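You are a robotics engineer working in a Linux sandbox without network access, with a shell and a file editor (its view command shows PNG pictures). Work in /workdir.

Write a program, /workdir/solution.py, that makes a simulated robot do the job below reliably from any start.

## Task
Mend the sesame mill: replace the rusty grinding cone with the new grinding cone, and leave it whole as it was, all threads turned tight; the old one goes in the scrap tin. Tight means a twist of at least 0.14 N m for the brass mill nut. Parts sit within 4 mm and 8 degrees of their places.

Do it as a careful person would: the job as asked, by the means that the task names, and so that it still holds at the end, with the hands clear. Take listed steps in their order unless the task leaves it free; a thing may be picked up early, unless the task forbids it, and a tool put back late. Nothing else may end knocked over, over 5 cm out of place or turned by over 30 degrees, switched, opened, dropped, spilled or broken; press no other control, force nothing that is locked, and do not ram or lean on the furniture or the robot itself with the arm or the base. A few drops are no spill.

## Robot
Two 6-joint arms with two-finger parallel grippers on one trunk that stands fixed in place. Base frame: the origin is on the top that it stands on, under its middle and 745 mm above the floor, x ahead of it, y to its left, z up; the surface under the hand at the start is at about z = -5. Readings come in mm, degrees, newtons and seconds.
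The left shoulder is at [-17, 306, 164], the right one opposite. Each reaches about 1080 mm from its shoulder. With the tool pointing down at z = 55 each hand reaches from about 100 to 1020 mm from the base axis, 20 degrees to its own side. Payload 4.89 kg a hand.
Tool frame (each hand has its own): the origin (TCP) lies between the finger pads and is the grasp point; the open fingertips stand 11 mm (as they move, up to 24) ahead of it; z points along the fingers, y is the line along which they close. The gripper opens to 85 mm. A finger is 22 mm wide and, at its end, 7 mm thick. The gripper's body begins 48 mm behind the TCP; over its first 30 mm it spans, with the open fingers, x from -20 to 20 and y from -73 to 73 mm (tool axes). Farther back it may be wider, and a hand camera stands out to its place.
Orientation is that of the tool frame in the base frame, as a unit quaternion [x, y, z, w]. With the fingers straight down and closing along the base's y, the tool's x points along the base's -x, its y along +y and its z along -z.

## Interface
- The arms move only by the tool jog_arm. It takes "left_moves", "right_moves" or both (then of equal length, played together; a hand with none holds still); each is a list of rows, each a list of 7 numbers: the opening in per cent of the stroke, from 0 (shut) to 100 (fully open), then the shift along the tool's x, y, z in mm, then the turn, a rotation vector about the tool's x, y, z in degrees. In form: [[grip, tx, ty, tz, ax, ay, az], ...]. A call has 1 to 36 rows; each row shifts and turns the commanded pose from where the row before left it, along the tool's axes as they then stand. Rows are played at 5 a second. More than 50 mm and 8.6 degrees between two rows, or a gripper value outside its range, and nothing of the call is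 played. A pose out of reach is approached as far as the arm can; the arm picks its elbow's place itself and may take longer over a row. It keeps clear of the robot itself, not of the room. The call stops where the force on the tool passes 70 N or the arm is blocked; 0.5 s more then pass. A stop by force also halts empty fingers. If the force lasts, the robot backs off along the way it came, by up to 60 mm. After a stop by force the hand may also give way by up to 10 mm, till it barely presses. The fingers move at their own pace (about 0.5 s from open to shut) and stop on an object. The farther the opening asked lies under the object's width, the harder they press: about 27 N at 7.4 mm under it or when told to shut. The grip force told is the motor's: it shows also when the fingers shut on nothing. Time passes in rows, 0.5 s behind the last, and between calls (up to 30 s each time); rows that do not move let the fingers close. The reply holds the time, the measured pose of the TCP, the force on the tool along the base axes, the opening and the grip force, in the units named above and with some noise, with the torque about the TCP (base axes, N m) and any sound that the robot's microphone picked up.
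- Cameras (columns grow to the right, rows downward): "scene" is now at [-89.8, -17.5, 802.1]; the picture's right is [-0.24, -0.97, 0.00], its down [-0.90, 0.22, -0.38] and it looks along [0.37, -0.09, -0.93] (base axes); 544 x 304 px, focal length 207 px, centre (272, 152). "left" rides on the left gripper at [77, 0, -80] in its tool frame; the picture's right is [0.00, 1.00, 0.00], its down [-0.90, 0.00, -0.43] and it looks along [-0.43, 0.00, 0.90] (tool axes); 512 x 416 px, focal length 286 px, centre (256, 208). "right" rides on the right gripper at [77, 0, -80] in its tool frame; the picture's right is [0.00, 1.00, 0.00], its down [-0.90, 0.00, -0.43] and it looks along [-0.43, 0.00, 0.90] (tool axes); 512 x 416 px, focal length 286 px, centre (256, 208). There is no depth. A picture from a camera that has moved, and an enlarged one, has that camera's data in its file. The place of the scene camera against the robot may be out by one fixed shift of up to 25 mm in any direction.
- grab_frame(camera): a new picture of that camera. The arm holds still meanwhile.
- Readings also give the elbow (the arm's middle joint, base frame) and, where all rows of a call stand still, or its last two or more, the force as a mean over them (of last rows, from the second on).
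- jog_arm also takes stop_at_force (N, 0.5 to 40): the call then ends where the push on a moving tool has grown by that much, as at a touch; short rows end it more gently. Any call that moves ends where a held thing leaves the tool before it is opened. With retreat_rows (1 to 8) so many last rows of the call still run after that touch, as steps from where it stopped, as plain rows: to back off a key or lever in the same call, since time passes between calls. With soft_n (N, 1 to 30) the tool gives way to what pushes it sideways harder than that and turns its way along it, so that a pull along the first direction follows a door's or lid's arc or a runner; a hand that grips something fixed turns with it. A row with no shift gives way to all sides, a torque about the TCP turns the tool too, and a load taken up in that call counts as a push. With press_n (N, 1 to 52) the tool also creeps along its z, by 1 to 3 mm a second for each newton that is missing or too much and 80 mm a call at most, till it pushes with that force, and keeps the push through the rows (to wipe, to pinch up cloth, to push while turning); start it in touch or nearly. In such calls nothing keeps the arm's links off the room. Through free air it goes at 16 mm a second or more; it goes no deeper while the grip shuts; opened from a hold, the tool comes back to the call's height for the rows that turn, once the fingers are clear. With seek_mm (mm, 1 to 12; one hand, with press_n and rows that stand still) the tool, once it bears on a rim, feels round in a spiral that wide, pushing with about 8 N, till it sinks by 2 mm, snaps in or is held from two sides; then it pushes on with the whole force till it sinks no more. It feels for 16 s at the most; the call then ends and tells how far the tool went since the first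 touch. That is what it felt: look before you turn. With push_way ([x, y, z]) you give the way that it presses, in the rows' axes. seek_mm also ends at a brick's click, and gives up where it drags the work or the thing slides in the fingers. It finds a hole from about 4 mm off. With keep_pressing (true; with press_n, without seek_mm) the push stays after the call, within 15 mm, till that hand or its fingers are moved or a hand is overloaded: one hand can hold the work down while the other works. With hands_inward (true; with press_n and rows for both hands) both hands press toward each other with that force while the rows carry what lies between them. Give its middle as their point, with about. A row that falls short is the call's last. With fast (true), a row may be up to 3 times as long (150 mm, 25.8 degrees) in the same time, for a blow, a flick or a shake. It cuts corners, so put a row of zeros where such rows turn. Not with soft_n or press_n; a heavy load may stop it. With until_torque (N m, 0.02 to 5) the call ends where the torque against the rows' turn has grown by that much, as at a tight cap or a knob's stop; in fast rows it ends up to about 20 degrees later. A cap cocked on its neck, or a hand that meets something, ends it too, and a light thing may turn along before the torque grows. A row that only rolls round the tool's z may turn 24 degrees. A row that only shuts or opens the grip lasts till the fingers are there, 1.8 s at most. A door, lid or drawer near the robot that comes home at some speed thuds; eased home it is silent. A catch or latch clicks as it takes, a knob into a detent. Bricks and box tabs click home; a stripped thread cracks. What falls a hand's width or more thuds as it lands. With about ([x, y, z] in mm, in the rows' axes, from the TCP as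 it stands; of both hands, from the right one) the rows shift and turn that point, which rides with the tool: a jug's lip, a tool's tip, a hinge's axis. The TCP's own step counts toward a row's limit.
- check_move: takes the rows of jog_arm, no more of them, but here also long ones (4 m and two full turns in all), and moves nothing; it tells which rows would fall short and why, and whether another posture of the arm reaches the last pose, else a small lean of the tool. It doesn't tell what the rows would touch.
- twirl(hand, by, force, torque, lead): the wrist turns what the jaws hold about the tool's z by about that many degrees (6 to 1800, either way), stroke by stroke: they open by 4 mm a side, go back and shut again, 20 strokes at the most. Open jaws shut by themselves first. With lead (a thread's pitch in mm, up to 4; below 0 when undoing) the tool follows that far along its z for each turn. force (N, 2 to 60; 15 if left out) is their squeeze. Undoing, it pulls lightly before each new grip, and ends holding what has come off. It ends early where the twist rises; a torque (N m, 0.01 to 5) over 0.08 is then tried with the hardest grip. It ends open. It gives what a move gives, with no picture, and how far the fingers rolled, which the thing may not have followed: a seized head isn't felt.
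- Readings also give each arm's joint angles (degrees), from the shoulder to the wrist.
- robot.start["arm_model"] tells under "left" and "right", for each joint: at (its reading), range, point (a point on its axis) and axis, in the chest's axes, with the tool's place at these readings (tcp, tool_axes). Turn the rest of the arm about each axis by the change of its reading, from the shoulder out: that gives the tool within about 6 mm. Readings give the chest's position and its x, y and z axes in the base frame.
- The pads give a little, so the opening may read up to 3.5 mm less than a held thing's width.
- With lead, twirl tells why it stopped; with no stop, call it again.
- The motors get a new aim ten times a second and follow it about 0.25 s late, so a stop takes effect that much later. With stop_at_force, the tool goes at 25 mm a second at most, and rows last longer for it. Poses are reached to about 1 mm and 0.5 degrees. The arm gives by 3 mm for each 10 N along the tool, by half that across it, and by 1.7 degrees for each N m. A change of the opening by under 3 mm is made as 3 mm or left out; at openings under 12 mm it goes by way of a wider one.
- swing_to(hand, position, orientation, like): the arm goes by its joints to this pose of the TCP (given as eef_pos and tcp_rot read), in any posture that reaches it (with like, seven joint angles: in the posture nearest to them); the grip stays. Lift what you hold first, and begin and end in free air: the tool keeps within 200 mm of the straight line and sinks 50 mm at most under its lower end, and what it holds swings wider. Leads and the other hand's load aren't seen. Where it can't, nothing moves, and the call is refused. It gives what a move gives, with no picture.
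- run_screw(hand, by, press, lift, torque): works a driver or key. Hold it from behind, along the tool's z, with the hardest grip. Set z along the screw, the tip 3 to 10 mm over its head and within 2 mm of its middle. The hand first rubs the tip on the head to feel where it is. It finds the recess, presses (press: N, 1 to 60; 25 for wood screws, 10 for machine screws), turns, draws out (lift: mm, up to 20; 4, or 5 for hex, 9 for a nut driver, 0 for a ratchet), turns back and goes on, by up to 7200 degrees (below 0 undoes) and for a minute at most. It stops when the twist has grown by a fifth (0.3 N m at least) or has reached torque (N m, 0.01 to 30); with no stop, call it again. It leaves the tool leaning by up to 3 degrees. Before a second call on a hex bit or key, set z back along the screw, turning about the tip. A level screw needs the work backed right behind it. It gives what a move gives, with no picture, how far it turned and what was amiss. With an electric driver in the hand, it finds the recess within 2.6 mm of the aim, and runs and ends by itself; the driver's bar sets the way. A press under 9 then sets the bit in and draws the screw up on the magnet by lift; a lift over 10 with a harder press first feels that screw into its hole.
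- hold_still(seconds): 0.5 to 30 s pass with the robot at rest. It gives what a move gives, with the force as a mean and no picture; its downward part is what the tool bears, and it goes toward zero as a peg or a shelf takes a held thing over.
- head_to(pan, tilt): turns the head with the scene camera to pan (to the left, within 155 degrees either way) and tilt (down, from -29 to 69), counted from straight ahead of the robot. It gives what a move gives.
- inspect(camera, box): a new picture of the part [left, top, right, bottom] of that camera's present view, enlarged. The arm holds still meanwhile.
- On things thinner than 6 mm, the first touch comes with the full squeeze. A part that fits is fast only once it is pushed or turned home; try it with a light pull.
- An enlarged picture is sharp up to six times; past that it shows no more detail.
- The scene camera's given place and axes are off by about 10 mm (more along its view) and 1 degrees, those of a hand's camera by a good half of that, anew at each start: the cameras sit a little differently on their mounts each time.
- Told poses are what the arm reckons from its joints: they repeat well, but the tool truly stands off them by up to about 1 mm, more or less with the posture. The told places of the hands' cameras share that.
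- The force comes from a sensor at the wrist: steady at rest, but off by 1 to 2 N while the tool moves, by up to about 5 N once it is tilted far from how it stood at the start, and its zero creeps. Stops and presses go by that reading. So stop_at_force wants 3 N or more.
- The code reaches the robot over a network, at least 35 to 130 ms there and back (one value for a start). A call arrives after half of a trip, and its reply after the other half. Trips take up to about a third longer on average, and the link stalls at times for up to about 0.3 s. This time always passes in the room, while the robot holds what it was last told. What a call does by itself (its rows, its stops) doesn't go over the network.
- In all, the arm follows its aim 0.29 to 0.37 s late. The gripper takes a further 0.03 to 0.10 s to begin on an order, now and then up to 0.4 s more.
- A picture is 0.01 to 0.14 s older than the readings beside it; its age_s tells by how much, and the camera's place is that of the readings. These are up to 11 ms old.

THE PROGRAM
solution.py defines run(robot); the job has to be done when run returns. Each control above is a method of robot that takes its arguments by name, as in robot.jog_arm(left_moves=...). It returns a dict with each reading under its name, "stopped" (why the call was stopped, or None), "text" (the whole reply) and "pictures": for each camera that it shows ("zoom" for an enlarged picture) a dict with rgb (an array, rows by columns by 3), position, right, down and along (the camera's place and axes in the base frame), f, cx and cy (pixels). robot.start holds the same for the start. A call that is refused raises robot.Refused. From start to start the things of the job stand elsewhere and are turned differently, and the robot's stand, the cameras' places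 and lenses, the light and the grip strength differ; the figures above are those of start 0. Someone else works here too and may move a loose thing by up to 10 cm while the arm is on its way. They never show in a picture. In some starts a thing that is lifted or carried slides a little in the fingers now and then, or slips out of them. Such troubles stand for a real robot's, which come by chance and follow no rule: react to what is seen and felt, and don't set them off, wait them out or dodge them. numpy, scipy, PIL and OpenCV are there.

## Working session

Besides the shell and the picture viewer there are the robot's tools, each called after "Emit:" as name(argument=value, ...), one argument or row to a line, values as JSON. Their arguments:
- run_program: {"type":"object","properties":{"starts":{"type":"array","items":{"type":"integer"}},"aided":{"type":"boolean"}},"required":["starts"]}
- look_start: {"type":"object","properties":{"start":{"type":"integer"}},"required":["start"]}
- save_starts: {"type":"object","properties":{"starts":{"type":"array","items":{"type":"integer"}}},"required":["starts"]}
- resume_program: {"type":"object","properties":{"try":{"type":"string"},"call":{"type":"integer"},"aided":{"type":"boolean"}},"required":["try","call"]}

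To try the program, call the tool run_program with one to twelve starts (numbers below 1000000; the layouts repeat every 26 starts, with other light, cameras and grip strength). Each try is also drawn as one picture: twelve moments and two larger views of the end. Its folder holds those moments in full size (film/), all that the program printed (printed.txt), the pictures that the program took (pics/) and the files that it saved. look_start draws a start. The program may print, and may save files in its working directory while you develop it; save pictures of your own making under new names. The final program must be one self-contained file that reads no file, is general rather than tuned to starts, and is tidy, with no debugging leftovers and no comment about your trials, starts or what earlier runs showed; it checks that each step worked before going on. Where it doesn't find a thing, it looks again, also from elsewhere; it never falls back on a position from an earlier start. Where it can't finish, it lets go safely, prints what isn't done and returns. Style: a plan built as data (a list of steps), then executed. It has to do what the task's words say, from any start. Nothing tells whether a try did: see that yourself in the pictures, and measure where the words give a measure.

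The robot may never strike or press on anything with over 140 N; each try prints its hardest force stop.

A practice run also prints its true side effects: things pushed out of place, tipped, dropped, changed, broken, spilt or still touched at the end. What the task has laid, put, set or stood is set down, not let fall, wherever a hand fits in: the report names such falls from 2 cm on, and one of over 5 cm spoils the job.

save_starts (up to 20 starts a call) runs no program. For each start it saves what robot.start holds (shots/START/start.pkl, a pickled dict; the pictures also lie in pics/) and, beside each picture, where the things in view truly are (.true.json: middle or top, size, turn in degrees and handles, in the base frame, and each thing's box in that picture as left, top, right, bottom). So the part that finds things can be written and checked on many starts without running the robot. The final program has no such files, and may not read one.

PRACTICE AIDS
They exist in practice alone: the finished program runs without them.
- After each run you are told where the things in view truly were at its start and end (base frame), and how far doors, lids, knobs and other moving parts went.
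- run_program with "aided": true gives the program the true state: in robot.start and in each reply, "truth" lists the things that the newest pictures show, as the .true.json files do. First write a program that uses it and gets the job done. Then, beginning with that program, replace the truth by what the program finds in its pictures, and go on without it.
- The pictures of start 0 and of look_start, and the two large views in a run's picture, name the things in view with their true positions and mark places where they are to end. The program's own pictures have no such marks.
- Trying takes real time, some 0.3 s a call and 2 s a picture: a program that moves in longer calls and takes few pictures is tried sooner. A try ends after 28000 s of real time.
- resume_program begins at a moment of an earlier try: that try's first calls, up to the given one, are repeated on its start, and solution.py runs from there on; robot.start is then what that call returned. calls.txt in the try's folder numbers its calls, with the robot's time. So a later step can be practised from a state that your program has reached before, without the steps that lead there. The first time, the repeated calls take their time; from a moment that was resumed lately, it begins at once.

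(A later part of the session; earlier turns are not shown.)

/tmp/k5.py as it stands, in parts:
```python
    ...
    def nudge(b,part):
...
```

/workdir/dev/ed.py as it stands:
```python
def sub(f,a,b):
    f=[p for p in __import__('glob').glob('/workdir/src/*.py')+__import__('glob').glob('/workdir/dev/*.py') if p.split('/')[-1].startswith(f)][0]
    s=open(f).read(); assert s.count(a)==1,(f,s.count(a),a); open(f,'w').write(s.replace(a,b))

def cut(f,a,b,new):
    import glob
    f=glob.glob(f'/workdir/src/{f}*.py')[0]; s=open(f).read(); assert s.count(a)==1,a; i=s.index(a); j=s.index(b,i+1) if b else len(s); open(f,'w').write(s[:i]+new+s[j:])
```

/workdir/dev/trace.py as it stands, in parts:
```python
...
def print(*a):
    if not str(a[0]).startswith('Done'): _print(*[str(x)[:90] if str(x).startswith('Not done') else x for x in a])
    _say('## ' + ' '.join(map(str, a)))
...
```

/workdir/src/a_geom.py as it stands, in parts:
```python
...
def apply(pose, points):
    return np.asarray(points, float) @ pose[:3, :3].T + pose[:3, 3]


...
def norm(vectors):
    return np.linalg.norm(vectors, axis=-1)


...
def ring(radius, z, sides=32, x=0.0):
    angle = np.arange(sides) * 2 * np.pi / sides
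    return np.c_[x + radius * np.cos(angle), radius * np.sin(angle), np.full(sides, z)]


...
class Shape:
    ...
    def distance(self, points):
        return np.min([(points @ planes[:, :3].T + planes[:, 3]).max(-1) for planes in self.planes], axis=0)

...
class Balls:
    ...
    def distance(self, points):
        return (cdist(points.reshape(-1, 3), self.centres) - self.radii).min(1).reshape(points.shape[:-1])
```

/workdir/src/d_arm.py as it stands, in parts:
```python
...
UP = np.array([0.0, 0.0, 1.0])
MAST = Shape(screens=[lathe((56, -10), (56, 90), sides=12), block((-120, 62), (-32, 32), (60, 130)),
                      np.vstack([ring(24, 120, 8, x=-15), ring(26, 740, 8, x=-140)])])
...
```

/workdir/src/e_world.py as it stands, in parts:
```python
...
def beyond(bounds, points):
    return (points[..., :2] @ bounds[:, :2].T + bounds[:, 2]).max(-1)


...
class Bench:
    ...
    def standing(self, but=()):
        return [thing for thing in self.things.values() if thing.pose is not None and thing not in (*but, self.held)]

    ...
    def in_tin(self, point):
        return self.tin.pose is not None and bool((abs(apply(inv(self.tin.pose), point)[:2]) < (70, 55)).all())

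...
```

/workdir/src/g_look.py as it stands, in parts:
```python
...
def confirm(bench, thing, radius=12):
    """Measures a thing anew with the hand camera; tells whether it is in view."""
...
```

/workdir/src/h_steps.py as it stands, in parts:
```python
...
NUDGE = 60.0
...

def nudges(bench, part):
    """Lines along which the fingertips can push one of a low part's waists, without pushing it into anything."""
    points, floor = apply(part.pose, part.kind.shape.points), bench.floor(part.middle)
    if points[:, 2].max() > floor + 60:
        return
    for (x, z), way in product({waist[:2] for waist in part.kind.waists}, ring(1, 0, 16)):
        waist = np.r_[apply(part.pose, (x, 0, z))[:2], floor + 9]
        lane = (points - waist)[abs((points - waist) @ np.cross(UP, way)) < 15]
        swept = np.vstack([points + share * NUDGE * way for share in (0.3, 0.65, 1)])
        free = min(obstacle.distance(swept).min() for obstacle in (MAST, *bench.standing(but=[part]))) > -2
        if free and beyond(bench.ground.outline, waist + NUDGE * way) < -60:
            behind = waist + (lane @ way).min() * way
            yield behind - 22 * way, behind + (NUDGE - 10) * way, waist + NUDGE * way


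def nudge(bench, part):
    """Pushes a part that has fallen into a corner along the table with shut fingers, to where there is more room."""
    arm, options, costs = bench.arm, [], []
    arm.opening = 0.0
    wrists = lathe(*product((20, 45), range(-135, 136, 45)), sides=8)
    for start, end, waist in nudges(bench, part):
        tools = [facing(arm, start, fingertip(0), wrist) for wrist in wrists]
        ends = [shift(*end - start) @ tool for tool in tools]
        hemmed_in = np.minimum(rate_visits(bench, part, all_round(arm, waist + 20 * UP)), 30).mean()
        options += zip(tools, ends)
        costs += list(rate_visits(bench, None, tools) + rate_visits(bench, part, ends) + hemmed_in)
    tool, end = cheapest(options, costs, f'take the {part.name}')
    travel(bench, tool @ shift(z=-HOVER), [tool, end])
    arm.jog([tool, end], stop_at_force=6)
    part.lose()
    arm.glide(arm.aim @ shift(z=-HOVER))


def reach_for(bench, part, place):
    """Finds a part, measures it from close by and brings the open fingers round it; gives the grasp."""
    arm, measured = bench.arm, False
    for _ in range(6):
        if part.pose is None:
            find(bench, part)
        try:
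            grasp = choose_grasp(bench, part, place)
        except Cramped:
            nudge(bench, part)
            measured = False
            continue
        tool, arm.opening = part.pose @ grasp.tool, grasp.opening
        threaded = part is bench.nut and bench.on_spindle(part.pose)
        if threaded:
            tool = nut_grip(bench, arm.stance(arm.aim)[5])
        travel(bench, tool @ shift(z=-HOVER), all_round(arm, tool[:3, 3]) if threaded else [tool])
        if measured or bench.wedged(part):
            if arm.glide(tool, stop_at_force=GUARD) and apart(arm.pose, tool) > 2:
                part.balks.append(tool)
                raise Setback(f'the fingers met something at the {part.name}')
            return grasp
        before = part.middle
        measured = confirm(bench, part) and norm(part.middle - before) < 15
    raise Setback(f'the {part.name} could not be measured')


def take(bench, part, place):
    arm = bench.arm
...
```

Emit:
run_program(
  starts=[2,3,6,12,16,19,22,10],
  aided=true,
)

```text
start 2: the program ran to its end; ended at 919 s after 475 calls; force stops 0; side effects: none; picture: runs/035_start2/film.png
truly, at the start (base frame, mm): sesame mill middle [159.0, 80.0, 96.0], turned -110.0 degrees; new grinding cone middle [292.0, -113.0, 47.0], turned 59.0 degrees; mill crank middle [144.0, 39.0, 184.0], turned -110.0 degrees; brass mill nut middle [159.0, 80.0, 189.0], turned -110.0 degrees; rusty grinding cone middle [159.0, 80.0, 130.0], turned -110.0 degrees; scrap tin top [73.0, -162.0, 1.0], turned -119.0 degrees; sesame mill leaflet middle [480.0, 145.0, 129.0], turned -94.0 degrees; shed crock middle [554.0, -545.0, 73.0], turned -91.0 degrees
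truly, at the end (base frame, mm): sesame mill middle [159.0, 80.0, 96.0], turned -110.0 degrees; new grinding cone middle [160.0, 80.0, 130.0], turned 70.0 degrees; mill crank middle [145.0, 39.0, 184.0], turned -110.0 degrees; brass mill nut middle [159.0, 80.0, 189.0], turned -97.0 degrees; rusty grinding cone middle [65.0, -186.0, 51.0], turned 63.0 degrees; scrap tin top [65.0, -175.0, 1.0], turned -117.0 degrees; scrap tin middle [65.0, -175.0, 12.0], turned -117.0 degrees
DROP crank [ 326. -231.  144.]
Setback: left the tool.
FORCED NUDGE crank [ 324. -260.   19.]
  now crank [ 329. -298.   19.]
  now crank [ 329. -298.   19.]
Setback: stopped in row 4 (left hand): the held thing left the tool; the commanded pose is now the measured one.
  now crank [ 330. -299.   19.]
  now crank [ 263. -292.   19.]
  now crank [ 263. -292.   19.]
DROP rusty cone [104. -79. 204.]
Setback: left the tool.
FORCED NUDGE rusty cone [437. 540.  17.]
  now rusty cone [471. 552.  16.]
  now rusty cone [471. 552.  16.]
  now rusty cone [437. 540.  16.]
  now rusty cone [437. 540.  16.]
  now rusty cone [ 404. -191.   47.]
  now rusty cone [ 405. -191.   47.]
  now crank [ 324. -301.   19.]
  now crank [ 324. -301.   19.]
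DROP crank [244. -76. 177.]
Setback: left the tool.
  now crank [222. -76.  13.]
  now crank [222. -76.  11.]
  now crank [279. -31.  19.]
  now crank [278. -31.  19.]
The nut is tight: 0.26 N m.
calls 475 cpu 199

start 3: the program ran to its end; ended at 913 s after 464 calls; force stops 0; side effects: none; picture: runs/035_start3/film.png
truly, at the start (base frame, mm): sesame mill middle [180.0, -116.0, 96.0], turned 131.0 degrees; new grinding cone middle [158.0, 108.0, 47.0], turned -138.0 degrees; mill crank middle [152.0, -83.0, 185.0], turned 131.0 degrees; brass mill nut middle [180.0, -116.0, 189.0], turned 131.0 degrees; rusty grinding cone middle [180.0, -116.0, 130.0], turned 131.0 degrees; scrap tin top [234.0, 286.0, 1.0], turned 78.0 degrees
truly, at the end (base frame, mm): sesame mill middle [180.0, -116.0, 96.0], turned 131.0 degrees; new grinding cone middle [180.0, -115.0, 130.0], turned -139.0 degrees; mill crank middle [152.0, -82.0, 185.0], turned 131.0 degrees; brass mill nut middle [180.0, -116.0, 189.0], turned -155.0 degrees; rusty grinding cone middle [237.0, 273.0, 51.0], turned 77.0 degrees; scrap tin top [234.0, 286.0, 1.0], turned 78.0 degrees; scrap tin middle [234.0, 286.0, 12.0], turned 78.0 degrees
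DROP nut [198. -80. 271.]
Setback: left the tool.
FORCED NUDGE nut [ 191. -203.   29.]
  now nut [190. -91. 124.]
DROP crank [202. -81. 258.]
Setback: left the tool.
FORCED NUDGE crank [251. 139.  12.]
  now crank [258.  93.  11.]
  now crank [258.  93.  12.]
  now crank [ 279. -395.   19.]
  now crank [ 279. -395.   19.]
Setback: the fingers did not close on the crank as they should.
  now crank [ 279. -395.   19.]
  now crank [ 275. -341.   19.]
  now crank [ 275. -341.   19.]
Setback: jog_arm was refused: row 4 steps farther than a row can; nothing moved.
  now nut [ 301. -315.    5.]
  now nut [ 301. -316.    5.]
Setback: jog_arm was refused: row 4 steps farther than a row can; nothing moved.
  now nut [ 180. -116.  196.]
  now nut [ 180. -116.  196.]
The nut is tight: 0.23 N m.
calls 464 cpu 234

start 6: the program ran to its end; ended at 847 s after 423 calls; force stops 0; side effects: none; picture: runs/035_start6/film.png
truly, at the start (base frame, mm): sesame mill middle [187.0, 80.0, 98.0], turned -163.0 degrees; new grinding cone middle [309.0, -111.0, 49.0], turned 102.0 degrees; mill crank middle [145.0, 67.0, 187.0], turned -163.0 degrees; brass mill nut middle [187.0, 80.0, 191.0], turned -163.0 degrees; rusty grinding cone middle [187.0, 80.0, 132.0], turned -163.0 degrees; scrap tin top [120.0, -186.0, 3.0], turned -53.0 degrees; sesame mill leaflet middle [454.0, 200.0, 132.0], turned -104.0 degrees
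truly, at the end (base frame, mm): sesame mill middle [187.0, 80.0, 98.0], turned -163.0 degrees; new grinding cone middle [187.0, 80.0, 132.0], turned 108.0 degrees; mill crank middle [145.0, 67.0, 187.0], turned -162.0 degrees; brass mill nut middle [187.0, 80.0, 191.0], turned -153.0 degrees; rusty grinding cone middle [130.0, -193.0, 53.0], turned -173.0 degrees; scrap tin top [120.0, -186.0, 3.0], turned -53.0 degrees; scrap tin middle [120.0, -186.0, 14.0], turned -53.0 degrees
DROP crank [ 280. -125.  197.]
Setback: left the tool.
FORCED NUDGE crank [ 270. -207.    9.]
  now crank [ 272. -233.    9.]
  now crank [ 272. -233.    9.]
  now crank [ 367. -411.    9.]
  now crank [ 367. -410.    8.]
  now crank [311. 463.  14.]
  now crank [311. 463.  14.]
  now crank [258. 252.  13.]
  now crank [294. 207.  13.]
  now crank [294. 207.  14.]
  now crank [ 404. -342.   21.]
  now crank [ 405. -343.   21.]
DROP crank [ 364. -296.  108.]
Setback: left the tool.
  now crank [ 353. -269.   21.]
  now crank [ 353. -269.   21.]
The nut is tight: 0.23 N m.
calls 423 cpu 165

start 12: the program ran to its end; ended at 676 s after 270 calls; force stops 0; side effects: none; picture: runs/035_start12/film.png
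truly, at the start (base frame, mm): sesame mill middle [178.0, 148.0, 96.0], turned -64.0 degrees; new grinding cone middle [-2.0, -108.0, 47.0], turned -102.0 degrees; mill crank middle [197.0, 108.0, 185.0], turned -64.0 degrees; brass mill nut middle [178.0, 148.0, 189.0], turned -64.0 degrees; rusty grinding cone middle [178.0, 148.0, 130.0], turned -64.0 degrees; scrap tin top [301.0, -125.0, 1.0], turned -100.0 degrees; sesame mill leaflet middle [485.0, 365.0, 129.0], turned -111.0 degrees
truly, at the end (base frame, mm): sesame mill middle [178.0, 148.0, 96.0], turned -64.0 degrees; new grinding cone middle [-2.0, -108.0, 47.0], turned -102.0 degrees; mill crank middle [129.0, -76.0, 19.0], turned -150.0 degrees; brass mill nut middle [421.0, 35.0, 5.0], turned -65.0 degrees; rusty grinding cone middle [479.0, -120.0, 16.0], turned 20.0 degrees; scrap tin top [377.0, -109.0, 1.0], turned 179.0 degrees; scrap tin middle [377.0, -109.0, 12.0], turned 179.0 degrees; shed crock middle [470.0, -479.0, 73.0], turned -96.0 degrees
DROP crank [174.  90. 273.]
Setback: left the tool.
FORCED NUDGE crank [ 198. -136.   19.]
  now crank [ 205. -136.   19.]
  now crank [ 205. -136.   19.]
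DROP rusty cone [220.  60. 259.]
Setback: left the tool.
FORCED NUDGE rusty cone [326. -35.  16.]
  now rusty cone [332. -53.  17.]
  now rusty cone [332. -53.  16.]
Setback: the fingers did not close on the rusty cone as they should.
  now rusty cone [332. -53.  16.]
  now rusty cone [332. -49.  16.]
Setback: the fingers did not close on the rusty cone as they should.
  now rusty cone [332. -49.  16.]
  now rusty cone [333. -45.  16.]
Setback: the fingers did not close on the rusty cone as they should.
  now rusty cone [333. -45.  16.]
  now rusty cone [332. -40.  16.]
Setback: the fingers did not close on the rusty cone as they should.
  now rusty cone [332. -40.  16.]
  now rusty cone [333. -35.  16.]
  now rusty cone [ 479. -120.   16.]
  now rusty cone [ 479. -119.   16.]
Setback: the fingers met something at the rusty cone.
  now rusty cone [ 479. -119.   16.]
  now rusty cone [ 479. -119.   16.]
Setback: the fingers met something at the rusty cone.
  now rusty cone [ 479. -119.   16.]
  now rusty cone [ 479. -119.   16.]
Setback: the fingers met something at the rusty cone.
  now rusty cone [ 479. -119.   16.]
  now rusty cone [ 479. -120.   17.]
Setback: the fingers met something at the rusty cone.
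  now rusty cone [ 479. -120.   17.]
  now rusty cone [ 479. -119.   16.]
Setback: the fingers met something at the rusty cone.
Not done: put the rusty cone in the scrap tin; fit the new cone; fit the crank; set the nu
calls 270 cpu 257

start 16: the program ran to its end; ended at 736 s after 400 calls; force stops 0; side effects: none; picture: runs/035_start16/film.png
truly, at the start (base frame, mm): sesame mill middle [169.0, -155.0, 98.0], turned 134.0 degrees; new grinding cone middle [189.0, 32.0, 49.0], turned 143.0 degrees; mill crank middle [139.0, -124.0, 186.0], turned 134.0 degrees; brass mill nut middle [169.0, -155.0, 191.0], turned 134.0 degrees; rusty grinding cone middle [169.0, -155.0, 132.0], turned 134.0 degrees; scrap tin top [309.0, 270.0, 3.0], turned 87.0 degrees
truly, at the end (base frame, mm): sesame mill middle [169.0, -155.0, 98.0], turned 134.0 degrees; new grinding cone middle [169.0, -155.0, 132.0], turned 134.0 degrees; mill crank middle [139.0, -124.0, 186.0], turned 134.0 degrees; brass mill nut middle [169.0, -155.0, 191.0], turned 147.0 degrees; rusty grinding cone middle [314.0, 257.0, 53.0], turned -152.0 degrees; scrap tin top [309.0, 270.0, 3.0], turned 87.0 degrees; scrap tin middle [309.0, 270.0, 14.0], turned 87.0 degrees
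DROP crank [219. -30. 238.]
Setback: left the tool.
FORCED NUDGE crank [ 95. -11.  21.]
  now crank [106.  53.  21.]
  now crank [106.  53.  21.]
  now crank [321.  74.  20.]
  now crank [321.  74.  20.]
Setback: the fingers did not close on the crank as they should.
  now crank [321.  74.  20.]
  now crank [282. 143.  21.]
  now crank [282. 142.  21.]
DROP crank [ 175. -133.  264.]
Setback: left the tool.
  now crank [165.  89.  12.]
  now crank [163.  86.  12.]
  now crank [127. 145.  20.]
  now crank [127. 145.  20.]
The nut is tight: 0.25 N m.
calls 400 cpu 135

start 19: the program ran to its end; ended at 710 s after 364 calls; force stops 0; side effects: none; picture: runs/035_start19/film.png
truly, at the start (base frame, mm): sesame mill middle [197.0, 173.0, 99.0], turned -107.0 degrees; new grinding cone middle [367.0, -109.0, 50.0], turned 111.0 degrees; mill crank middle [185.0, 132.0, 187.0], turned -107.0 degrees; brass mill nut middle [197.0, 173.0, 192.0], turned -107.0 degrees; rusty grinding cone middle [197.0, 173.0, 133.0], turned -107.0 degrees; scrap tin top [78.0, -154.0, 4.0], turned -68.0 degrees; sesame mill leaflet middle [458.0, 269.0, 132.0], turned -73.0 degrees
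truly, at the end (base frame, mm): sesame mill middle [197.0, 174.0, 99.0], turned -107.0 degrees; new grinding cone middle [197.0, 173.0, 133.0], turned 164.0 degrees; mill crank middle [185.0, 131.0, 187.0], turned -107.0 degrees; brass mill nut middle [197.0, 174.0, 192.0], turned -119.0 degrees; rusty grinding cone middle [90.0, -163.0, 54.0], turned -128.0 degrees; scrap tin top [78.0, -154.0, 4.0], turned -68.0 degrees; scrap tin middle [78.0, -154.0, 15.0], turned -68.0 degrees
DROP crank [202.  89. 244.]
Setback: left the tool.
FORCED NUDGE crank [173.  36.  13.]
  now crank [215.  32.  15.]
  now crank [214.  31.  15.]
  now crank [ 462. -234.   22.]
  now crank [ 462. -233.   22.]
  now crank [231. -61.  22.]
  now crank [231. -61.  22.]
The nut is tight: 0.22 N m.
calls 364 cpu 115

start 22: the program ran to its end; ended at 444 s after 205 calls; force stops 0; side effects: none; picture: runs/035_start22/film.png
truly, at the start (base frame, mm): sesame mill middle [146.0, 156.0, 93.0], turned -72.0 degrees; new grinding cone middle [100.0, -195.0, 43.0], turned -120.0 degrees; mill crank middle [159.0, 114.0, 181.0], turned -72.0 degrees; brass mill nut middle [146.0, 156.0, 185.0], turned -72.0 degrees; rusty grinding cone middle [146.0, 155.0, 126.0], turned -72.0 degrees; scrap tin top [180.0, -67.0, -3.0], turned -25.0 degrees; sesame mill leaflet middle [391.0, 354.0, 126.0], turned -98.0 degrees
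truly, at the end (base frame, mm): sesame mill middle [145.0, 156.0, 93.0], turned -72.0 degrees; new grinding cone middle [100.0, -195.0, 43.0], turned -120.0 degrees; mill crank middle [159.0, 114.0, 181.0], turned -72.0 degrees; brass mill nut middle [97.0, -73.0, 5.0], turned 12.0 degrees; rusty grinding cone middle [145.0, 155.0, 126.0], turned -72.0 degrees; scrap tin top [166.0, -67.0, -3.0], turned -32.0 degrees; scrap tin middle [166.0, -67.0, 8.0], turned -32.0 degrees
DROP nut [289.  15. 225.]
Setback: left the tool.
FORCED NUDGE nut [137. -51.   5.]
  now nut [110. -88.   5.]
  now nut [111. -88.   5.]
Setback: the fingers met something at the nut.
  now nut [111. -88.   5.]
  now nut [105. -84.   5.]
Setback: the fingers met something at the nut.
  now nut [105. -84.   5.]
  now nut [ 98. -80.   5.]
Setback: the fingers met something at the nut.
  now nut [ 98. -80.   5.]
  now nut [ 97. -78.   1.]
  now nut [ 98. -81.   4.]
Setback: the fingers met something at the nut.
  now nut [ 98. -81.   4.]
  now nut [ 98. -80.   5.]
Setback: the fingers did not close on the nut as they should.
  now nut [ 98. -80.   5.]
  now nut [ 99. -79.   6.]
Setback: the fingers met something at the nut.
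  now nut [ 99. -79.   6.]
  now nut [ 99. -79.   5.]
Setback: the fingers met something at the nut.
  now nut [ 99. -79.   5.]
  now nut [ 97. -76.   5.]
Setback: the fingers met something at the nut.
  now nut [ 97. -76.   5.]
  now nut [ 99. -74.   5.]
Setback: the fingers met something at the nut.
Not done: unscrew the nut and lay it aside; lift off the crank and lay it aside; put the r
calls 205 cpu 89

start 10: the program ran to its end; ended at 2046 s after 1077 calls; force stops 0; side effects: mill cone worn on the floor; mill cone worn was dropped, not set down; picture: runs/035_start10/film.png
truly, at the start (base frame, mm): sesame mill middle [160.0, 127.0, 98.0], turned -115.0 degrees; new grinding cone middle [312.0, -80.0, 48.0], turned 105.0 degrees; mill crank middle [142.0, 87.0, 186.0], turned -115.0 degrees; brass mill nut middle [160.0, 127.0, 190.0], turned -115.0 degrees; rusty grinding cone middle [160.0, 127.0, 131.0], turned -115.0 degrees; scrap tin top [82.0, -166.0, 2.0], turned -66.0 degrees; sesame mill leaflet middle [424.0, 219.0, 131.0], turned -83.0 degrees
truly, at the end (base frame, mm): sesame mill middle [160.0, 127.0, 98.0], turned -114.0 degrees; new grinding cone middle [313.0, -80.0, 48.0], turned 105.0 degrees; scrap tin top [84.0, -168.0, 2.0], turned -66.0 degrees; sesame mill leaflet middle [424.0, 219.0, 131.0], turned -83.0 degrees
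DROP nut [ 410. -134.  143.]
Setback: left the tool.
FORCED NUDGE nut [ 414. -140.    6.]
  now nut [ 381. -175.    6.]
  now nut [ 381. -176.    6.]
DROP crank [267. -70. 202.]
Setback: left the tool.
FORCED NUDGE crank [247. -72.  20.]
  now crank [232. -92.  20.]
  now crank [233. -93.  20.]
DROP rusty cone [ 105. -105.  174.]
Setback: left the tool.
Setback: the rusty cone is nowhere to be seen.
Setback: the rusty cone is nowhere to be seen.
Setback: the rusty cone is nowhere to be seen.
Setback: the rusty cone is nowhere to be seen.
Setback: the rusty cone is nowhere to be seen.
Setback: the rusty cone is nowhere to be seen.
Setback: the rusty cone is nowhere to be seen.
Setback: the rusty cone is nowhere to be seen.
Setback: the rusty cone is nowhere to be seen.
Not done: put the rusty cone in the scrap tin; fit the new cone; fit the crank; set the nu
calls 1077 cpu 955
```

```bash
cd /workdir && cat dev/lg.sh; grep -n -B12 -A3 "REFUSED" runs/035_start3/log.txt | cut -c1-220 | head -60
```

```text
#!/bin/bash
# lg.sh RUN START FROM-regex [lines]
sed -n "/$3/,\$p" /workdir/runs/$(printf %03d $1)_start$2/log.txt | grep -v "^  match\|^  confirm\|^> confirm\| inspect \|choose_grasp" | sed -E "s/measure\((\w+), ([a-z ]+), .*, ([0-9]+)\) =/measure \1 \2 r\3/; s/jog_ //; s/'stop_at_force': 10.0/S/; s/^ +/ /; s/(travel\(\([^)]*\)).*/\1/; s/; the commanded pose.*//; s/, /,/g" | cut -c1-${5:-170} | head -${4:-50}
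872-     #326 t669.9 jog_ r2 g54  [309.6, -365.6, 103.4] F[-0.4, -0.4, -1.3] M[0.07, -0.06, -0.02] w46.0 f0.1 r15.1  
873-     #327 t673.8 jog_ r4 g54 {'stop_at_force': 10.0} [309.2, -365.2, 23.0] F[-0.7, -0.2, -0.9] M[0.03, -0.1, -0.01] w46.0 f0.0 r15.1  
874-  reach_for(crank, on the mill) = [(0.00 0.00 26.53 y-0.0 t180.0) ..4]
875-     #328 t675.1 jog_ r2 g0  [309.2, -365.2, 22.8] F[-1.4, 0.1, -0.9] M[-0.02, -0.19, -0.01] w31.9 f34.7 r15.1  
876-          TRUE mill crank ([275.0, -342.0, 19.0], 146.0, 0)
877-     #329 t676.6 jog_ r4 g0  [309.1, -365.3, 68.5] F[-0.1, 0.5, -2.3] M[-0.1, -0.04, -0.03] w31.9 f34.7 r15.2  
878-          TRUE mill crank ([275.0, -342.0, 65.0], 146.0, 0)
879-> put(crank, on the mill)
880-     #330 inspect {'camera': 'right', 'box': [48, 0, 460, 334]} 
881-  match(., [(309.12 -365.26 42.36 y145.4 t0.0) ..9], 8, [5 ..6], (309.10 -365.30 68.50 y145.4 t179.9)) = [(309.48 -365.38 41.94 y145.5 t0.2), 0.79]
882-  measure_hold() = True hold [-0.37  0.1  26.56] rv [ 0.05 -0.07]
883-> travel((179.70 -115.41 267.02 y130.6 t179.9), [(179.70 -115.41 191.92 y130.6 t179.9), (179.81 -115.40 271.92 y130.6 t179.9)])
884:     #331 jog_arm REFUSED row 4 steps farther than a row can; nothing moved
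885-## Setback: jog_arm was refused: row 4 steps farther than a row can; nothing moved.
886-> recover()
887-     #332 t679.5 jog_ r7 g0  [309.0, -365.0, 148.0] F[-0.4, 0.0, -2.6] M[-0.01, -0.08, -0.02] w31.9 f34.7 r15.2  
--
971-     #363 t729.3 jog_ r3 g52  [301.1, -315.9, 103.1] F[-0.9, -0.1, -1.1] M[0.01, -0.11, -0.01] w44.5 f0.0 r36.6  
972-     #364 t733.2 jog_ r4 g52 {'stop_at_force': 10.0} [300.4, -315.8, 23.1] F[-0.4, 0.1, -1.5] M[-0.01, -0.04, -0.01] w44.5 f0.0 r36.6  
973-  reach_for(nut, on the mill) = [(-0.00 0.00 26.71 y150.0 t180.0) ..4]
974-     #365 t734.5 jog_ r2 g0  [300.6, -315.8, 23.1] F[-1.3, 0.2, -0.6] M[0.0, -0.17, -0.01] w27.7 f34.1 r36.6  
975-          TRUE brass mill nut ([301.0, -316.0, 5.0], -157.0, 0)
976-     #366 t736.0 jog_ r4 g0  [300.9, -315.8, 68.0] F[-1.2, 0.2, -2.1] M[-0.01, -0.16, -0.01] w27.7 f34.5 r36.6  
977-          TRUE brass mill nut ([301.0, -316.0, 50.0], -157.0, 0)
978-> put(nut, on the mill)
979-     #367 inspect {'camera': 'right', 'box': [173, 203, 335, 335]} 
980-  match(., [(300.97 -316.03 41.76 y-13.7 t0.1) ..9], 8, [5 ..6], (300.90 -315.80 68.00 y136.2 t179.7)) = [(301.09 -316.25 41.38 y-14.8 t0.4), 0.91]
981-  measure_hold() = True hold [-0.46 -0.08 26.62] rv [-0.31  0.04]
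982-> travel((180.10 -114.86 267.08 y101.6 t179.7), [(180.10 -114.86 214.78 y101.6 t179.7), (179.97 -114.46 294.78 y101.6 t179.7)])
983:     #368 jog_arm REFUSED row 4 steps farther than a row can; nothing moved
984-## Setback: jog_arm was refused: row 4 steps farther than a row can; nothing moved.
985-> recover()
986-     #369 t738.8 jog_ r7 g0  [300.5, -315.7, 147.5] F[-0.3, 0.0, -2.3] M[0.01, -0.01, -0.02] w27.7 f34.3 r36.6  
```

```bash
cd /workdir && grep -n "##\|choose_grasp\|let_go\|TRUE scrap tin\|STOP" runs/035_start12/log.txt | cut -c1-200 | sed -n 18,90p
```

```text
407:  choose_grasp(crank, on the table) = [(0.00 0.00 26.53 y180.0 t180.0) ..4]
439:> let_go()
449:## Done: lift off the crank and lay it aside.
452:  choose_grasp(rusty cone, in the scrap tin) = [(0.00 0.00 84.00 y67.5 t180.0) ..4]
465:  choose_grasp(rusty cone, in the scrap tin) = [(0.00 0.00 84.00 y67.5 t180.0) ..4]
482:          TRUE scrap tin ([316.0, -148.0, 1.0], -97.0, None)
483:          TRUE scrap tin ([316.0, -148.0, 12.0], -97.0, 0)
485:## DROP rusty cone
486:## Setback: left the tool.
501:  choose_grasp(rusty cone, in the scrap tin) = [(-10.71 4.44 23.89 y157.5 t75.0) ..4]
517:  choose_grasp(rusty cone, in the scrap tin) = [(-12.21 5.03 77.52 y-22.5 t120.0) ..4]
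527:  choose_grasp(rusty cone, in the scrap tin) = [(-11.84 4.88 77.61 y-22.5 t120.0) ..4]
532:          TRUE scrap tin ([316.0, -145.0, 1.0], -96.0, None)
533:          TRUE scrap tin ([316.0, -145.0, 12.0], -96.0, 0)
537:          TRUE scrap tin ([310.0, -140.0, 1.0], -101.0, None)
538:          TRUE scrap tin ([310.0, -140.0, 12.0], -101.0, 0)
539:## Setback: the fingers did not close on the rusty cone as they should.
542:          TRUE scrap tin ([310.0, -141.0, 1.0], -101.0, None)
543:          TRUE scrap tin ([310.0, -141.0, 12.0], -101.0, 0)
547:  choose_grasp(rusty cone, in the scrap tin) = [(-11.84 4.88 77.61 y-22.5 t120.0) ..4]
557:  choose_grasp(rusty cone, in the scrap tin) = [(-12.21 4.99 77.54 y-22.5 t120.0) ..4]
562:          TRUE scrap tin ([311.0, -139.0, 1.0], -100.0, None)
563:          TRUE scrap tin ([311.0, -139.0, 12.0], -100.0, 0)
567:          TRUE scrap tin ([310.0, -136.0, 1.0], -102.0, None)
568:          TRUE scrap tin ([310.0, -136.0, 12.0], -102.0, 0)
569:## Setback: the fingers did not close on the rusty cone as they should.
575:  choose_grasp(rusty cone, in the scrap tin) = [(-12.21 4.99 77.54 y-22.5 t120.0) ..4]
585:  choose_grasp(rusty cone, in the scrap tin) = [(-12.11 4.95 77.56 y-22.5 t120.0) ..4]
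590:          TRUE scrap tin ([310.0, -134.0, 1.0], -101.0, None)
591:          TRUE scrap tin ([310.0, -134.0, 12.0], -101.0, 0)
595:          TRUE scrap tin ([308.0, -131.0, 1.0], -102.0, None)
596:          TRUE scrap tin ([308.0, -131.0, 12.0], -102.0, 0)
597:## Setback: the fingers did not close on the rusty cone as they should.
603:  choose_grasp(rusty cone, in the scrap tin) = [(-12.11 4.95 77.56 y-22.5 t120.0) ..4]
613:  choose_grasp(rusty cone, in the scrap tin) = [(-12.42 5.05 77.49 y-22.5 t120.0) ..4]
618:          TRUE scrap tin ([308.0, -129.0, 1.0], -101.0, None)
619:          TRUE scrap tin ([308.0, -129.0, 12.0], -101.0, 0)
623:          TRUE scrap tin ([307.0, -126.0, 1.0], -103.0, None)
624:          TRUE scrap tin ([307.0, -126.0, 12.0], -103.0, 0)
625:## Setback: the fingers did not close on the rusty cone as they should.
631:  choose_grasp(rusty cone, in the scrap tin) = [(-12.42 5.05 77.49 y-22.5 t120.0) ..4]
641:  choose_grasp(rusty cone, in the scrap tin) = [(-11.09 4.59 27.00 y-22.5 t90.0) ..4]
648:          TRUE scrap tin ([296.0, -124.0, 2.0], -112.0, None)
649:          TRUE scrap tin ([296.0, -124.0, 13.0], -112.0, 1)
652:          TRUE scrap tin ([296.0, -124.0, 47.0], -112.0, None)
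653:          TRUE scrap tin ([296.0, -124.0, 58.0], -112.0, 1)
661:          TRUE scrap tin ([382.0, -116.0, 44.0], 180.0, None)
662:          TRUE scrap tin ([382.0, -116.0, 55.0], 180.0, 1)
667:          TRUE scrap tin ([383.0, -116.0, 44.0], 180.0, None)
670:          TRUE scrap tin ([384.0, -116.0, 45.0], 180.0, None)
671:          TRUE scrap tin ([383.0, -116.0, 56.0], 180.0, 1)
674:          TRUE scrap tin ([383.0, -117.0, 3.0], 180.0, None)
675:          TRUE scrap tin ([383.0, -117.0, 14.0], 180.0, 1)
681:          TRUE scrap tin ([382.0, -116.0, 1.0], 180.0, None)
682:          TRUE scrap tin ([382.0, -116.0, 12.0], 180.0, 0)
686:          TRUE scrap tin ([382.0, -117.0, 1.0], 180.0, None)
687:          TRUE scrap tin ([382.0, -117.0, 12.0], 180.0, 0)
690:          TRUE scrap tin ([382.0, -117.0, 1.0], -180.0, None)
691:          TRUE scrap tin ([382.0, -117.0, 12.0], -180.0, 0)
693:> let_go()
706:  choose_grasp(rusty cone, in the scrap tin) = [(-11.71 4.82 77.64 y-22.5 t120.0) ..4]
716:  choose_grasp(rusty cone, in the scrap tin) = [(-11.67 4.83 77.64 y-22.5 t120.0) ..4]
719:     #249 t607.4 jog_ r4 g45 {'stop_at_force': 10.0} [479.2, -168.8, 49.4] F[1.0, 0.9, 0.4] M[-0.18, 0.04, 0.04] w38.4 f0.1 r-96.6 STOP stopped in row 3 (right hand): the force on the tool changed
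720:          TRUE scrap tin ([379.0, -114.0, 1.0], 179.0, None)
721:          TRUE scrap tin ([379.0, -114.0, 12.0], 179.0, 0)
722:## Setback: the fingers met something at the rusty cone.
727:  choose_grasp(rusty cone, in the scrap tin) = [(-11.67 4.83 77.64 y-22.5 t120.0) ..4]
737:  choose_grasp(rusty cone, in the scrap tin) = [(-11.75 4.87 77.62 y-22.5 t120.0) ..4]
740:     #254 t623.3 jog_ r4 g45 {'stop_at_force': 10.0} [479.7, -164.0, 44.7] F[1.3, 0.7, 4.7] M[-0.12, 0.12, 0.03] w38.4 f0.1 r-95.8 STOP stopped in row 4 (right hand): the force on the tool changed
741:          TRUE scrap tin ([379.0, -111.0, 1.0], 179.0, None)
742:          TRUE scrap tin ([379.0, -111.0, 12.0], 179.0, 0)
743:## Setback: the fingers met something at the rusty cone.
746:          TRUE scrap tin ([378.0, -111.0, 1.0], 179.0, None)
```

```bash
cd /workdir && tail -12 dev/trace.py; python - <<'E'
import pickle,zlib,numpy as np
np.set_printoptions(suppress=True,precision=3,linewidth=200)
d=open('runs/035_start3/rec.pkl','rb').read()
try: R=pickle.loads(d)
except Exception: R=pickle.loads(zlib.decompress(d))
for n in (331,368):
    r=np.array(R[n][1]['right_moves']); print(R[n][2]); print(np.c_[r,np.linalg.norm(r[:,1:4],axis=1),np.linalg.norm(r[:,4:],axis=1)][:7])
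E
grep -l REFUSED runs/0[23]*/log.txt; grep -n "##\|choose_grasp\|let_go\|STOP" runs/035_start6/log.txt | cut -c1-150 | sed -n 10,50p
```

```text
                key = x['name'], 'centre' in x, str(x.get('size'))
                if s.tr.get(key) != d: s.tr[key] = d; _say('          TRUE %s %s' % (x['name'], d))
            return rep
        return call
_run = run
def run(robot):
    global _OUT
    _OUT = open('log.txt', 'w'); spy = _Spy(robot); t0 = _time.process_time()
    try: _run(spy)
    except Exception: print(_tb.format_exc())
    finally:
        _pk.dump(spy.rec, open('rec.pkl', 'wb')); print('calls', spy.n, 'cpu %.0f' % (_time.process_time() - t0))
row 4 steps farther than a row can; nothing moved
[[  0.      0.007   0.023 -30.874  -0.     -0.     -0.     30.874   0.   ]
 [  0.      0.007   0.023 -30.874   0.     -0.     -0.     30.874   0.   ]
 [  0.      0.      0.      0.      0.     -0.     -0.      0.      0.   ]
 [  0.     16.219  38.481   0.032   0.002   0.008 -10.483  41.76   10.483]
 [  0.      8.947  40.79    0.032   0.002   0.007  -9.367  41.76    9.368]
 [  0.      2.188  41.702   0.031   0.002   0.006  -8.133  41.76    8.134]
 [  0.     -3.734  41.593   0.03    0.002   0.005  -6.962  41.76    6.962]]
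row 4 steps farther than a row can; nothing moved
[[  0.      0.003  -0.037 -30.892   0.      0.      0.     30.893   0.   ]
 [  0.      0.003  -0.037 -30.892  -0.      0.     -0.     30.893   0.   ]
 [  0.      0.      0.     -0.     -0.      0.     -0.      0.      0.   ]
 [  0.     20.052  34.65   -0.04    0.001  -0.011  -9.371  40.034   9.371]
 [  0.     14.143  37.453  -0.043   0.001  -0.009  -7.96   40.034   7.96 ]
 [  0.      8.82   39.05   -0.046   0.001  -0.008  -6.71   40.034   6.71 ]
 [  0.      4.197  39.813  -0.047   0.001  -0.007  -5.657  40.034   5.657]]
runs/030_start21/log.txt
runs/035_start3/log.txt
254:## DROP crank
255:## Setback: left the tool.
270:  choose_grasp(crank, on the table) = [(91.17 -11.83 14.60 y90.0 t45.0) ..4]
286:  choose_grasp(crank, on the table) = [(4.06 -0.04 -7.22 y0.0 t15.0) ..4]
296:  choose_grasp(crank, on the table) = [(4.09 -0.02 -7.26 y0.0 t15.0) ..4]
329:> let_go()
341:  choose_grasp(crank, on the table) = [(91.22 11.83 15.40 y90.0 t45.0) ..4]
351:  choose_grasp(crank, on the table) = [(91.37 11.83 14.75 y90.0 t45.0) ..4]
388:> let_go()
402:  choose_grasp(crank, on the table) = [(86.95 19.76 29.10 y90.0 t60.0) ..4]
412:  choose_grasp(crank, on the table) = [(86.99 19.85 28.72 y90.0 t60.0) ..4]
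447:> let_go()
477:  choose_grasp(crank, on the table) = [(87.08 17.27 43.52 y90.0 t135.0) ..4]
487:  choose_grasp(crank, on the table) = [(87.22 16.51 43.46 y90.0 t135.0) ..4]
520:> let_go()
531:## Done: lift off the crank and lay it aside.
534:  choose_grasp(rusty cone, in the scrap tin) = [(0.00 -0.00 84.00 y-22.5 t180.0) ..4]
547:  choose_grasp(rusty cone, in the scrap tin) = [(0.00 -0.00 84.00 y-22.5 t180.0) ..4]
580:> let_go()
590:## Done: put the rusty cone in the scrap tin.
593:  choose_grasp(new cone, on the mill) = [(-0.00 0.00 84.00 y157.5 t180.0) ..4]
603:  choose_grasp(new cone, on the mill) = [(-0.00 0.00 84.00 y157.5 t180.0) ..4]
667:> let_go()
680:## Done: fit the new cone.
683:  choose_grasp(crank, on the mill) = [(-0.00 0.00 26.53 y-0.0 t180.0) ..4]
693:  choose_grasp(crank, on the mill) = [(-0.00 0.00 26.53 y-0.0 t180.0) ..4]
710:## DROP crank
711:## Setback: left the tool.
726:  choose_grasp(crank, on the mill) = [(-0.00 0.00 26.53 y-0.0 t180.0) ..4]
736:  choose_grasp(crank, on the mill) = [(0.00 0.00 26.53 y-0.0 t180.0) ..4]
783:> let_go()
798:## Done: fit the crank.
801:  choose_grasp(nut, on the mill) = [(0.00 0.02 26.75 y60.0 t180.0) ..4]
811:  choose_grasp(nut, on the mill) = [(0.00 -0.00 26.71 y-120.0 t180.0) ..4]
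847:> let_go()
860:## Done: set the nut on the spindle.
862:  choose_grasp(nut, on the mill) = [(0.00 -0.00 26.71 y-120.0 t180.0) ..4]
875:  choose_grasp(nut, on the mill) = [(0.00 -0.00 26.71 y-120.0 t180.0) ..4]
959:     #405 t824.4 jog_ l36 g0 {'until_torque': 0.1} [187.3, 80.0, 212.0] F[-0.1, 0.4, 0.1] M[-0.03, -0.01, -0.16] w27.6 f34.1 r62.8 STOP stopped in
991:## The nut is tight: 0.23 N m.
992:## Done: turn the nut tight.
```

```bash
cd /workdir && dev/lg.sh 35 3 "DROP nut" 42 150; dev/lg.sh 35 16 "DROP crank" 400 150 | grep -B14 "did not close"
```

```text
## DROP nut
## Setback: left the tool.
> recover()
> find(nut)
> travel((209.37 -55.02 300.00 y-12.1 t180.0)
 #102 t182.2 r2 g0  [209.9,-55.4,300.1] F[-1.1,0.3,-1.2] M[-0.03,-0.15,-0.01] w0.0 f27.2 r-120.2  
 #103 grab_frame {'camera': 'right'} 
 measure right nut r35 [None,0.19]
 measure right nut r35 [None,0.26]
 measure right nut r35 [(186.30 -197.24 28.01 y-48.2 t81.5),0.52]
 measure right nut r35 [None,0.38]
 spot(right,nut) = (186.30 -197.24 28.01 y-48.2 t81.5)
> take(nut,on the table)
> reach_for(nut,on the table)
> travel((191.51 -209.75 121.65 y-78.1 t160.1)
 #108 t193.8 r23 g0  [191.3,-209.2,120.9] F[-0.2,1.1,-0.8] M[-0.13,0.03,0.04] w0.0 f27.4 r-96.1  
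 #109 t197.7 r4 g0 {'stop_at_force': 6} [170.1,-197.0,53.1] F[-1.2,-0.5,0.4] M[0.07,-0.13,-0.04] w0.0 f27.2 r-92.2 STOP stopped in row 3 (right hand):
 TRUE brass mill nut ([188.0,-90.0,126.0],176.0,16)
 #110 t199.2 r4 g0  [193.8,-211.0,128.7] F[-0.6,0.2,-0.9] M[0.0,-0.02,-0.04] w0.0 f27.7 r-96.6  
> find(nut)
> travel((264.08 -119.46 300.00 y-55.8 t180.0)
 #111 t201.7 r8 g0  [263.9,-118.6,300.1] F[-0.5,0.1,-1.0] M[-0.01,-0.07,-0.01] w0.0 f27.4 r-89.9  
 #112 grab_frame {'camera': 'right'} 
 measure right nut r35 [None,0.36]
 measure right nut r35 [None,0.36]
 measure right nut r35 [None,0.00]
 spot(right,nut) = None
> travel((180.06 -115.64 296.86 y14.3 t180.0)
 #116 t207.5 r10 g0  [180.0,-115.8,296.3] F[-0.6,0.1,-0.2] M[-0.01,-0.08,-0.01] w0.0 f27.4 r-150.2  
 #117 grab_frame {'camera': 'right'} 
 measure right nut r4 [None,0.13]
 measure right nut r12 [None,0.21]
> travel((180.06 -115.64 296.86 y-75.7 t180.0)
 #120 t214.3 r25 g0  [180.4,-116.4,297.0] F[-0.4,0.4,-1.0] M[-0.05,-0.04,-0.01] w0.0 f27.3 r-60.0  
 #121 grab_frame {'camera': 'right'} 
 measure right nut r4 [None,0.22]
 measure right nut r12 [None,0.32]
> travel((180.06 -115.64 296.86 y-165.7 t180.0)
 #124 t221.1 r25 g0  [180.7,-115.8,296.5] F[-0.5,0.4,-0.7] M[-0.03,-0.07,0.01] w0.0 f26.9 r30.1  
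 #125 grab_frame {'camera': 'right'} 
 measure right nut r4 [None,0.15]
 measure right nut r12 [None,0.21]
 measure left mill r12 [(169.24 -155.89 -1.16 y133.3 t0.0),0.69]
 measure left new cone r4 [(169.03 -155.88 82.02 y44.7 t0.0),0.81]
## Done: fit the new cone.
> take(crank,on the mill)
> reach_for(crank,on the mill)
> travel((284.34 94.89 104.72 y150.1 t179.8)
 #215 t385.7 l15 g54  [283.8,93.9,103.2] F[0.1,1.0,-0.5] M[-0.14,0.02,-0.01] w46.3 f0.0 r5.2  
 measure left crank r12 [(284.75 94.65 -1.82 y-29.9 t0.2),0.79]
> travel((284.41 94.84 104.72 y150.1 t179.8)
 #217 t389.8 l2 g54  [285.0,95.0,104.3] F[-0.4,0.6,-0.6] M[-0.08,-0.06,0.0] w46.3 f0.1 r5.8  
 #218 t393.7 l4 g54 {S} [284.7,94.6,24.3] F[-0.3,0.9,-0.4] M[-0.12,-0.06,0.0] w46.3 f0.0 r5.9  
 TRUE mill crank ([281.0,143.0,21.0],-23.0,0)
 reach_for(crank,on the mill) = [(0.03 -0.00 26.53 y180.0 t180.0) ..4]
 #219 t395.2 l2 g0  [284.6,94.7,24.4] F[0.0,1.3,-0.3] M[-0.17,-0.01,0.01] w0.0 f34.9 r5.9  
## Setback: the fingers did not close on the crank as they should.
```

```bash
cd /workdir && python - <<'E'
import sys; sys.path.insert(0,'/workdir/dev')
from ed import *
cut('h_','def nudges(','def nudge(','''def nudges(bench, part):
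    """Ways to push one of a low part's waists, clear of all else: the fingertips' start and end, and the waist's end."""
    points, floor = apply(part.pose, part.kind.shape.points), bench.floor(part.middle)
    if points[:, 2].max() > floor + 60:
        return
    for (x, z), way in product({waist[:2] for waist in part.kind.waists}, ring(1, 0, 16)):
        waist = np.r_[apply(part.pose, (x, 0, z))[:2], floor + 9]
        swept, ahead = np.vstack([points + share * NUDGE * way for share in (0.3, 0.65, 1)]), waist + (NUDGE + 20) * way
        free = min(obstacle.distance(swept).min() for obstacle in (MAST, *bench.standing(but=[part]))) > -2
        if free and beyond(bench.ground.outline, ahead) < -40 and bench.in_tin(ahead) == bench.in_tin(waist):
            lane = (points - waist)[abs((points - waist) @ np.cross(UP, way)) < 15]
            behind = waist + (lane @ way).min() * way
            yield behind - 22 * way, behind + (NUDGE - 10) * way, waist + NUDGE * way


''')
sub('h_','''        before = part.middle
        measured = confirm(bench, part) and norm(part.middle - before) < 15
''','''        before = part.middle
        for neighbour in (bench.tin, bench.mill):
            if part.last_pose is not None and neighbour.distance(before) < 90:
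                confirm(bench, neighbour, 30)
        measured = confirm(bench, part) and norm(part.middle - before) < 15
''')
E
grep -n "def match" -B32 -A32 src/c_view.py
```

```text
223-    pose = nudged(pose, found, shape.middle, axes)
224-    return pose, agreement(view, shape, pose)
225-
226-
227-def search(view, shape, poses, radius, grain=1.0):
228-    """Slides each pose level by up to radius mm to where its edges and colours match best; best first."""
229-    shrink = max(1, round(grain * view.scale(apply(poses[0], shape.middle))))
230-    spans = [int(np.clip(radius * view.scale(apply(pose, shape.middle)) / shrink, 1, 150)) for pose in poses]
231-    rim = max(spans)
232-    maps = {key: np.pad(layer, rim + 1) for key, layer in view.maps(shrink).items()}
233-
234-    def slide(keys, pixels, span):
235-        cells = np.rint(pixels / shrink).astype(int) + rim + 1
236-        return sum(maps[key][v - span:v + span + 1, u - span:u + span + 1] for key, (u, v) in zip(keys, cells)) / len(cells)
237-
238-    results = []
239-    for pose, span in zip(poses, spans):
240-        _, pixels, normals = view.outline(shape, pose)
241-        if len(pixels) < 12:
242-            continue
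243-        stride = len(pixels) // 120 + 1
244-        ways = np.rint(np.arctan2(normals[::stride, 1], normals[::stride, 0]) * 8 / np.pi).astype(int) % 8
245-        score = slide(ways, pixels[::stride], span) * exposure(view, shape, pose)
246-        colours = [slide([name] * len(spots), spots, span) for name, spots in view.painted(shape, pose)]
247-        score *= 0.25 + 0.75 * np.mean(colours or [0.3], axis=0)
248-        row, column = np.unravel_index(score.argmax(), score.shape)
249-        middle = apply(pose, shape.middle)
250-        moved = view.on_plane(view.pixels(middle) + (np.array([column, row]) - span) * shrink, middle[2])
251-        results.append((shift(*(moved - middle)) @ pose, float(score.max())))
252-    return sorted(results, key=lambda result: -result[1])
253-
254-
255:def match(view, shape, poses, radius, spread, axes=np.eye(4)):
256-    """The best fitting pose near any of the given ones, with its agreement: a coarse search, then fine ones."""
257-    grain = float(np.clip(min(radius / 10, 2 * shape.grain), 0.8, max(3.0, shape.grain)))
258-    rough = [pose for pose, _ in search(view, shape, poses, radius, grain)[:3]]
259-    if not rough:
260-        return poses[0], 0.0
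261-    fits = [refine(view, shape, pose, spread, axes, np.geomspace(2.5 * grain, 0.4, 7)) for pose in rough]
262-    for fine, reach in ((0.6, 1.5), (0.6, 1.5), (0.3, 0.6)):
263-        yaws = np.linspace(-1, 1, 15 // len(rough)) * spread[5] / len(rough) if fine > 0.5 else [0]
264-        near = [nudged(pose, (0, 0, 0, 0, 0, yaw), shape.middle, axes) for pose in rough for yaw in yaws]
265-        fits += [refine(view, shape, pose, spread, axes, np.geomspace(reach, 0.4, 5))
266-                 for pose, _ in search(view, shape, near, 3 + grain, fine)[:2]]
267-        best = max(fits, key=lambda fit: fit[1])
268-        rough = best[:1]
269-    return best
270-
271-
272-def sightings(view, kind, table, likelihood):
273-    """Rough poses, with scores, in which a kind of thing may rest on the table, at patches of its first colour."""
274-    shape = kind.shape
275-    colour, points = shape.paint[0]
276-    extent = np.ptp(points, axis=0).max()
277-    width = extent * view.scale(view.on_plane(view.camera.size / 2, table))
278-    blob = (cv2.GaussianBlur(view.hues[colour], (0, 0), max(1.0, 0.25 * width))
279-            - cv2.GaussianBlur(view.hues[colour], (0, 0), max(3.0, 0.7 * width)))
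280-    rows, columns = np.nonzero((blob == ndimage.maximum_filter(blob, int(width) | 5)) & (blob > 0.04))
281-    spots = view.on_plane(np.c_[columns, rows], table + points[:, 2].min())
282-    weights = view.unscreened(spots, -10) * likelihood(spots) * blob[rows, columns]
283-    found = []
284-    for spot in spots[np.argsort(-weights)[:min(8, np.count_nonzero(weights))]]:
285-        rough = search(view, shape, kind.resting(view.eye, spot, table, 12, points.mean(0)), 20 + 0.5 * extent, shape.grain)[:3]
286-        found += search(view, shape, [pose for pose, _ in rough], shape.grain, shape.grain)[:1] if rough else []
287-    return [(pose, score * float(likelihood(apply(pose, shape.middle)))) for pose, score in found]
```

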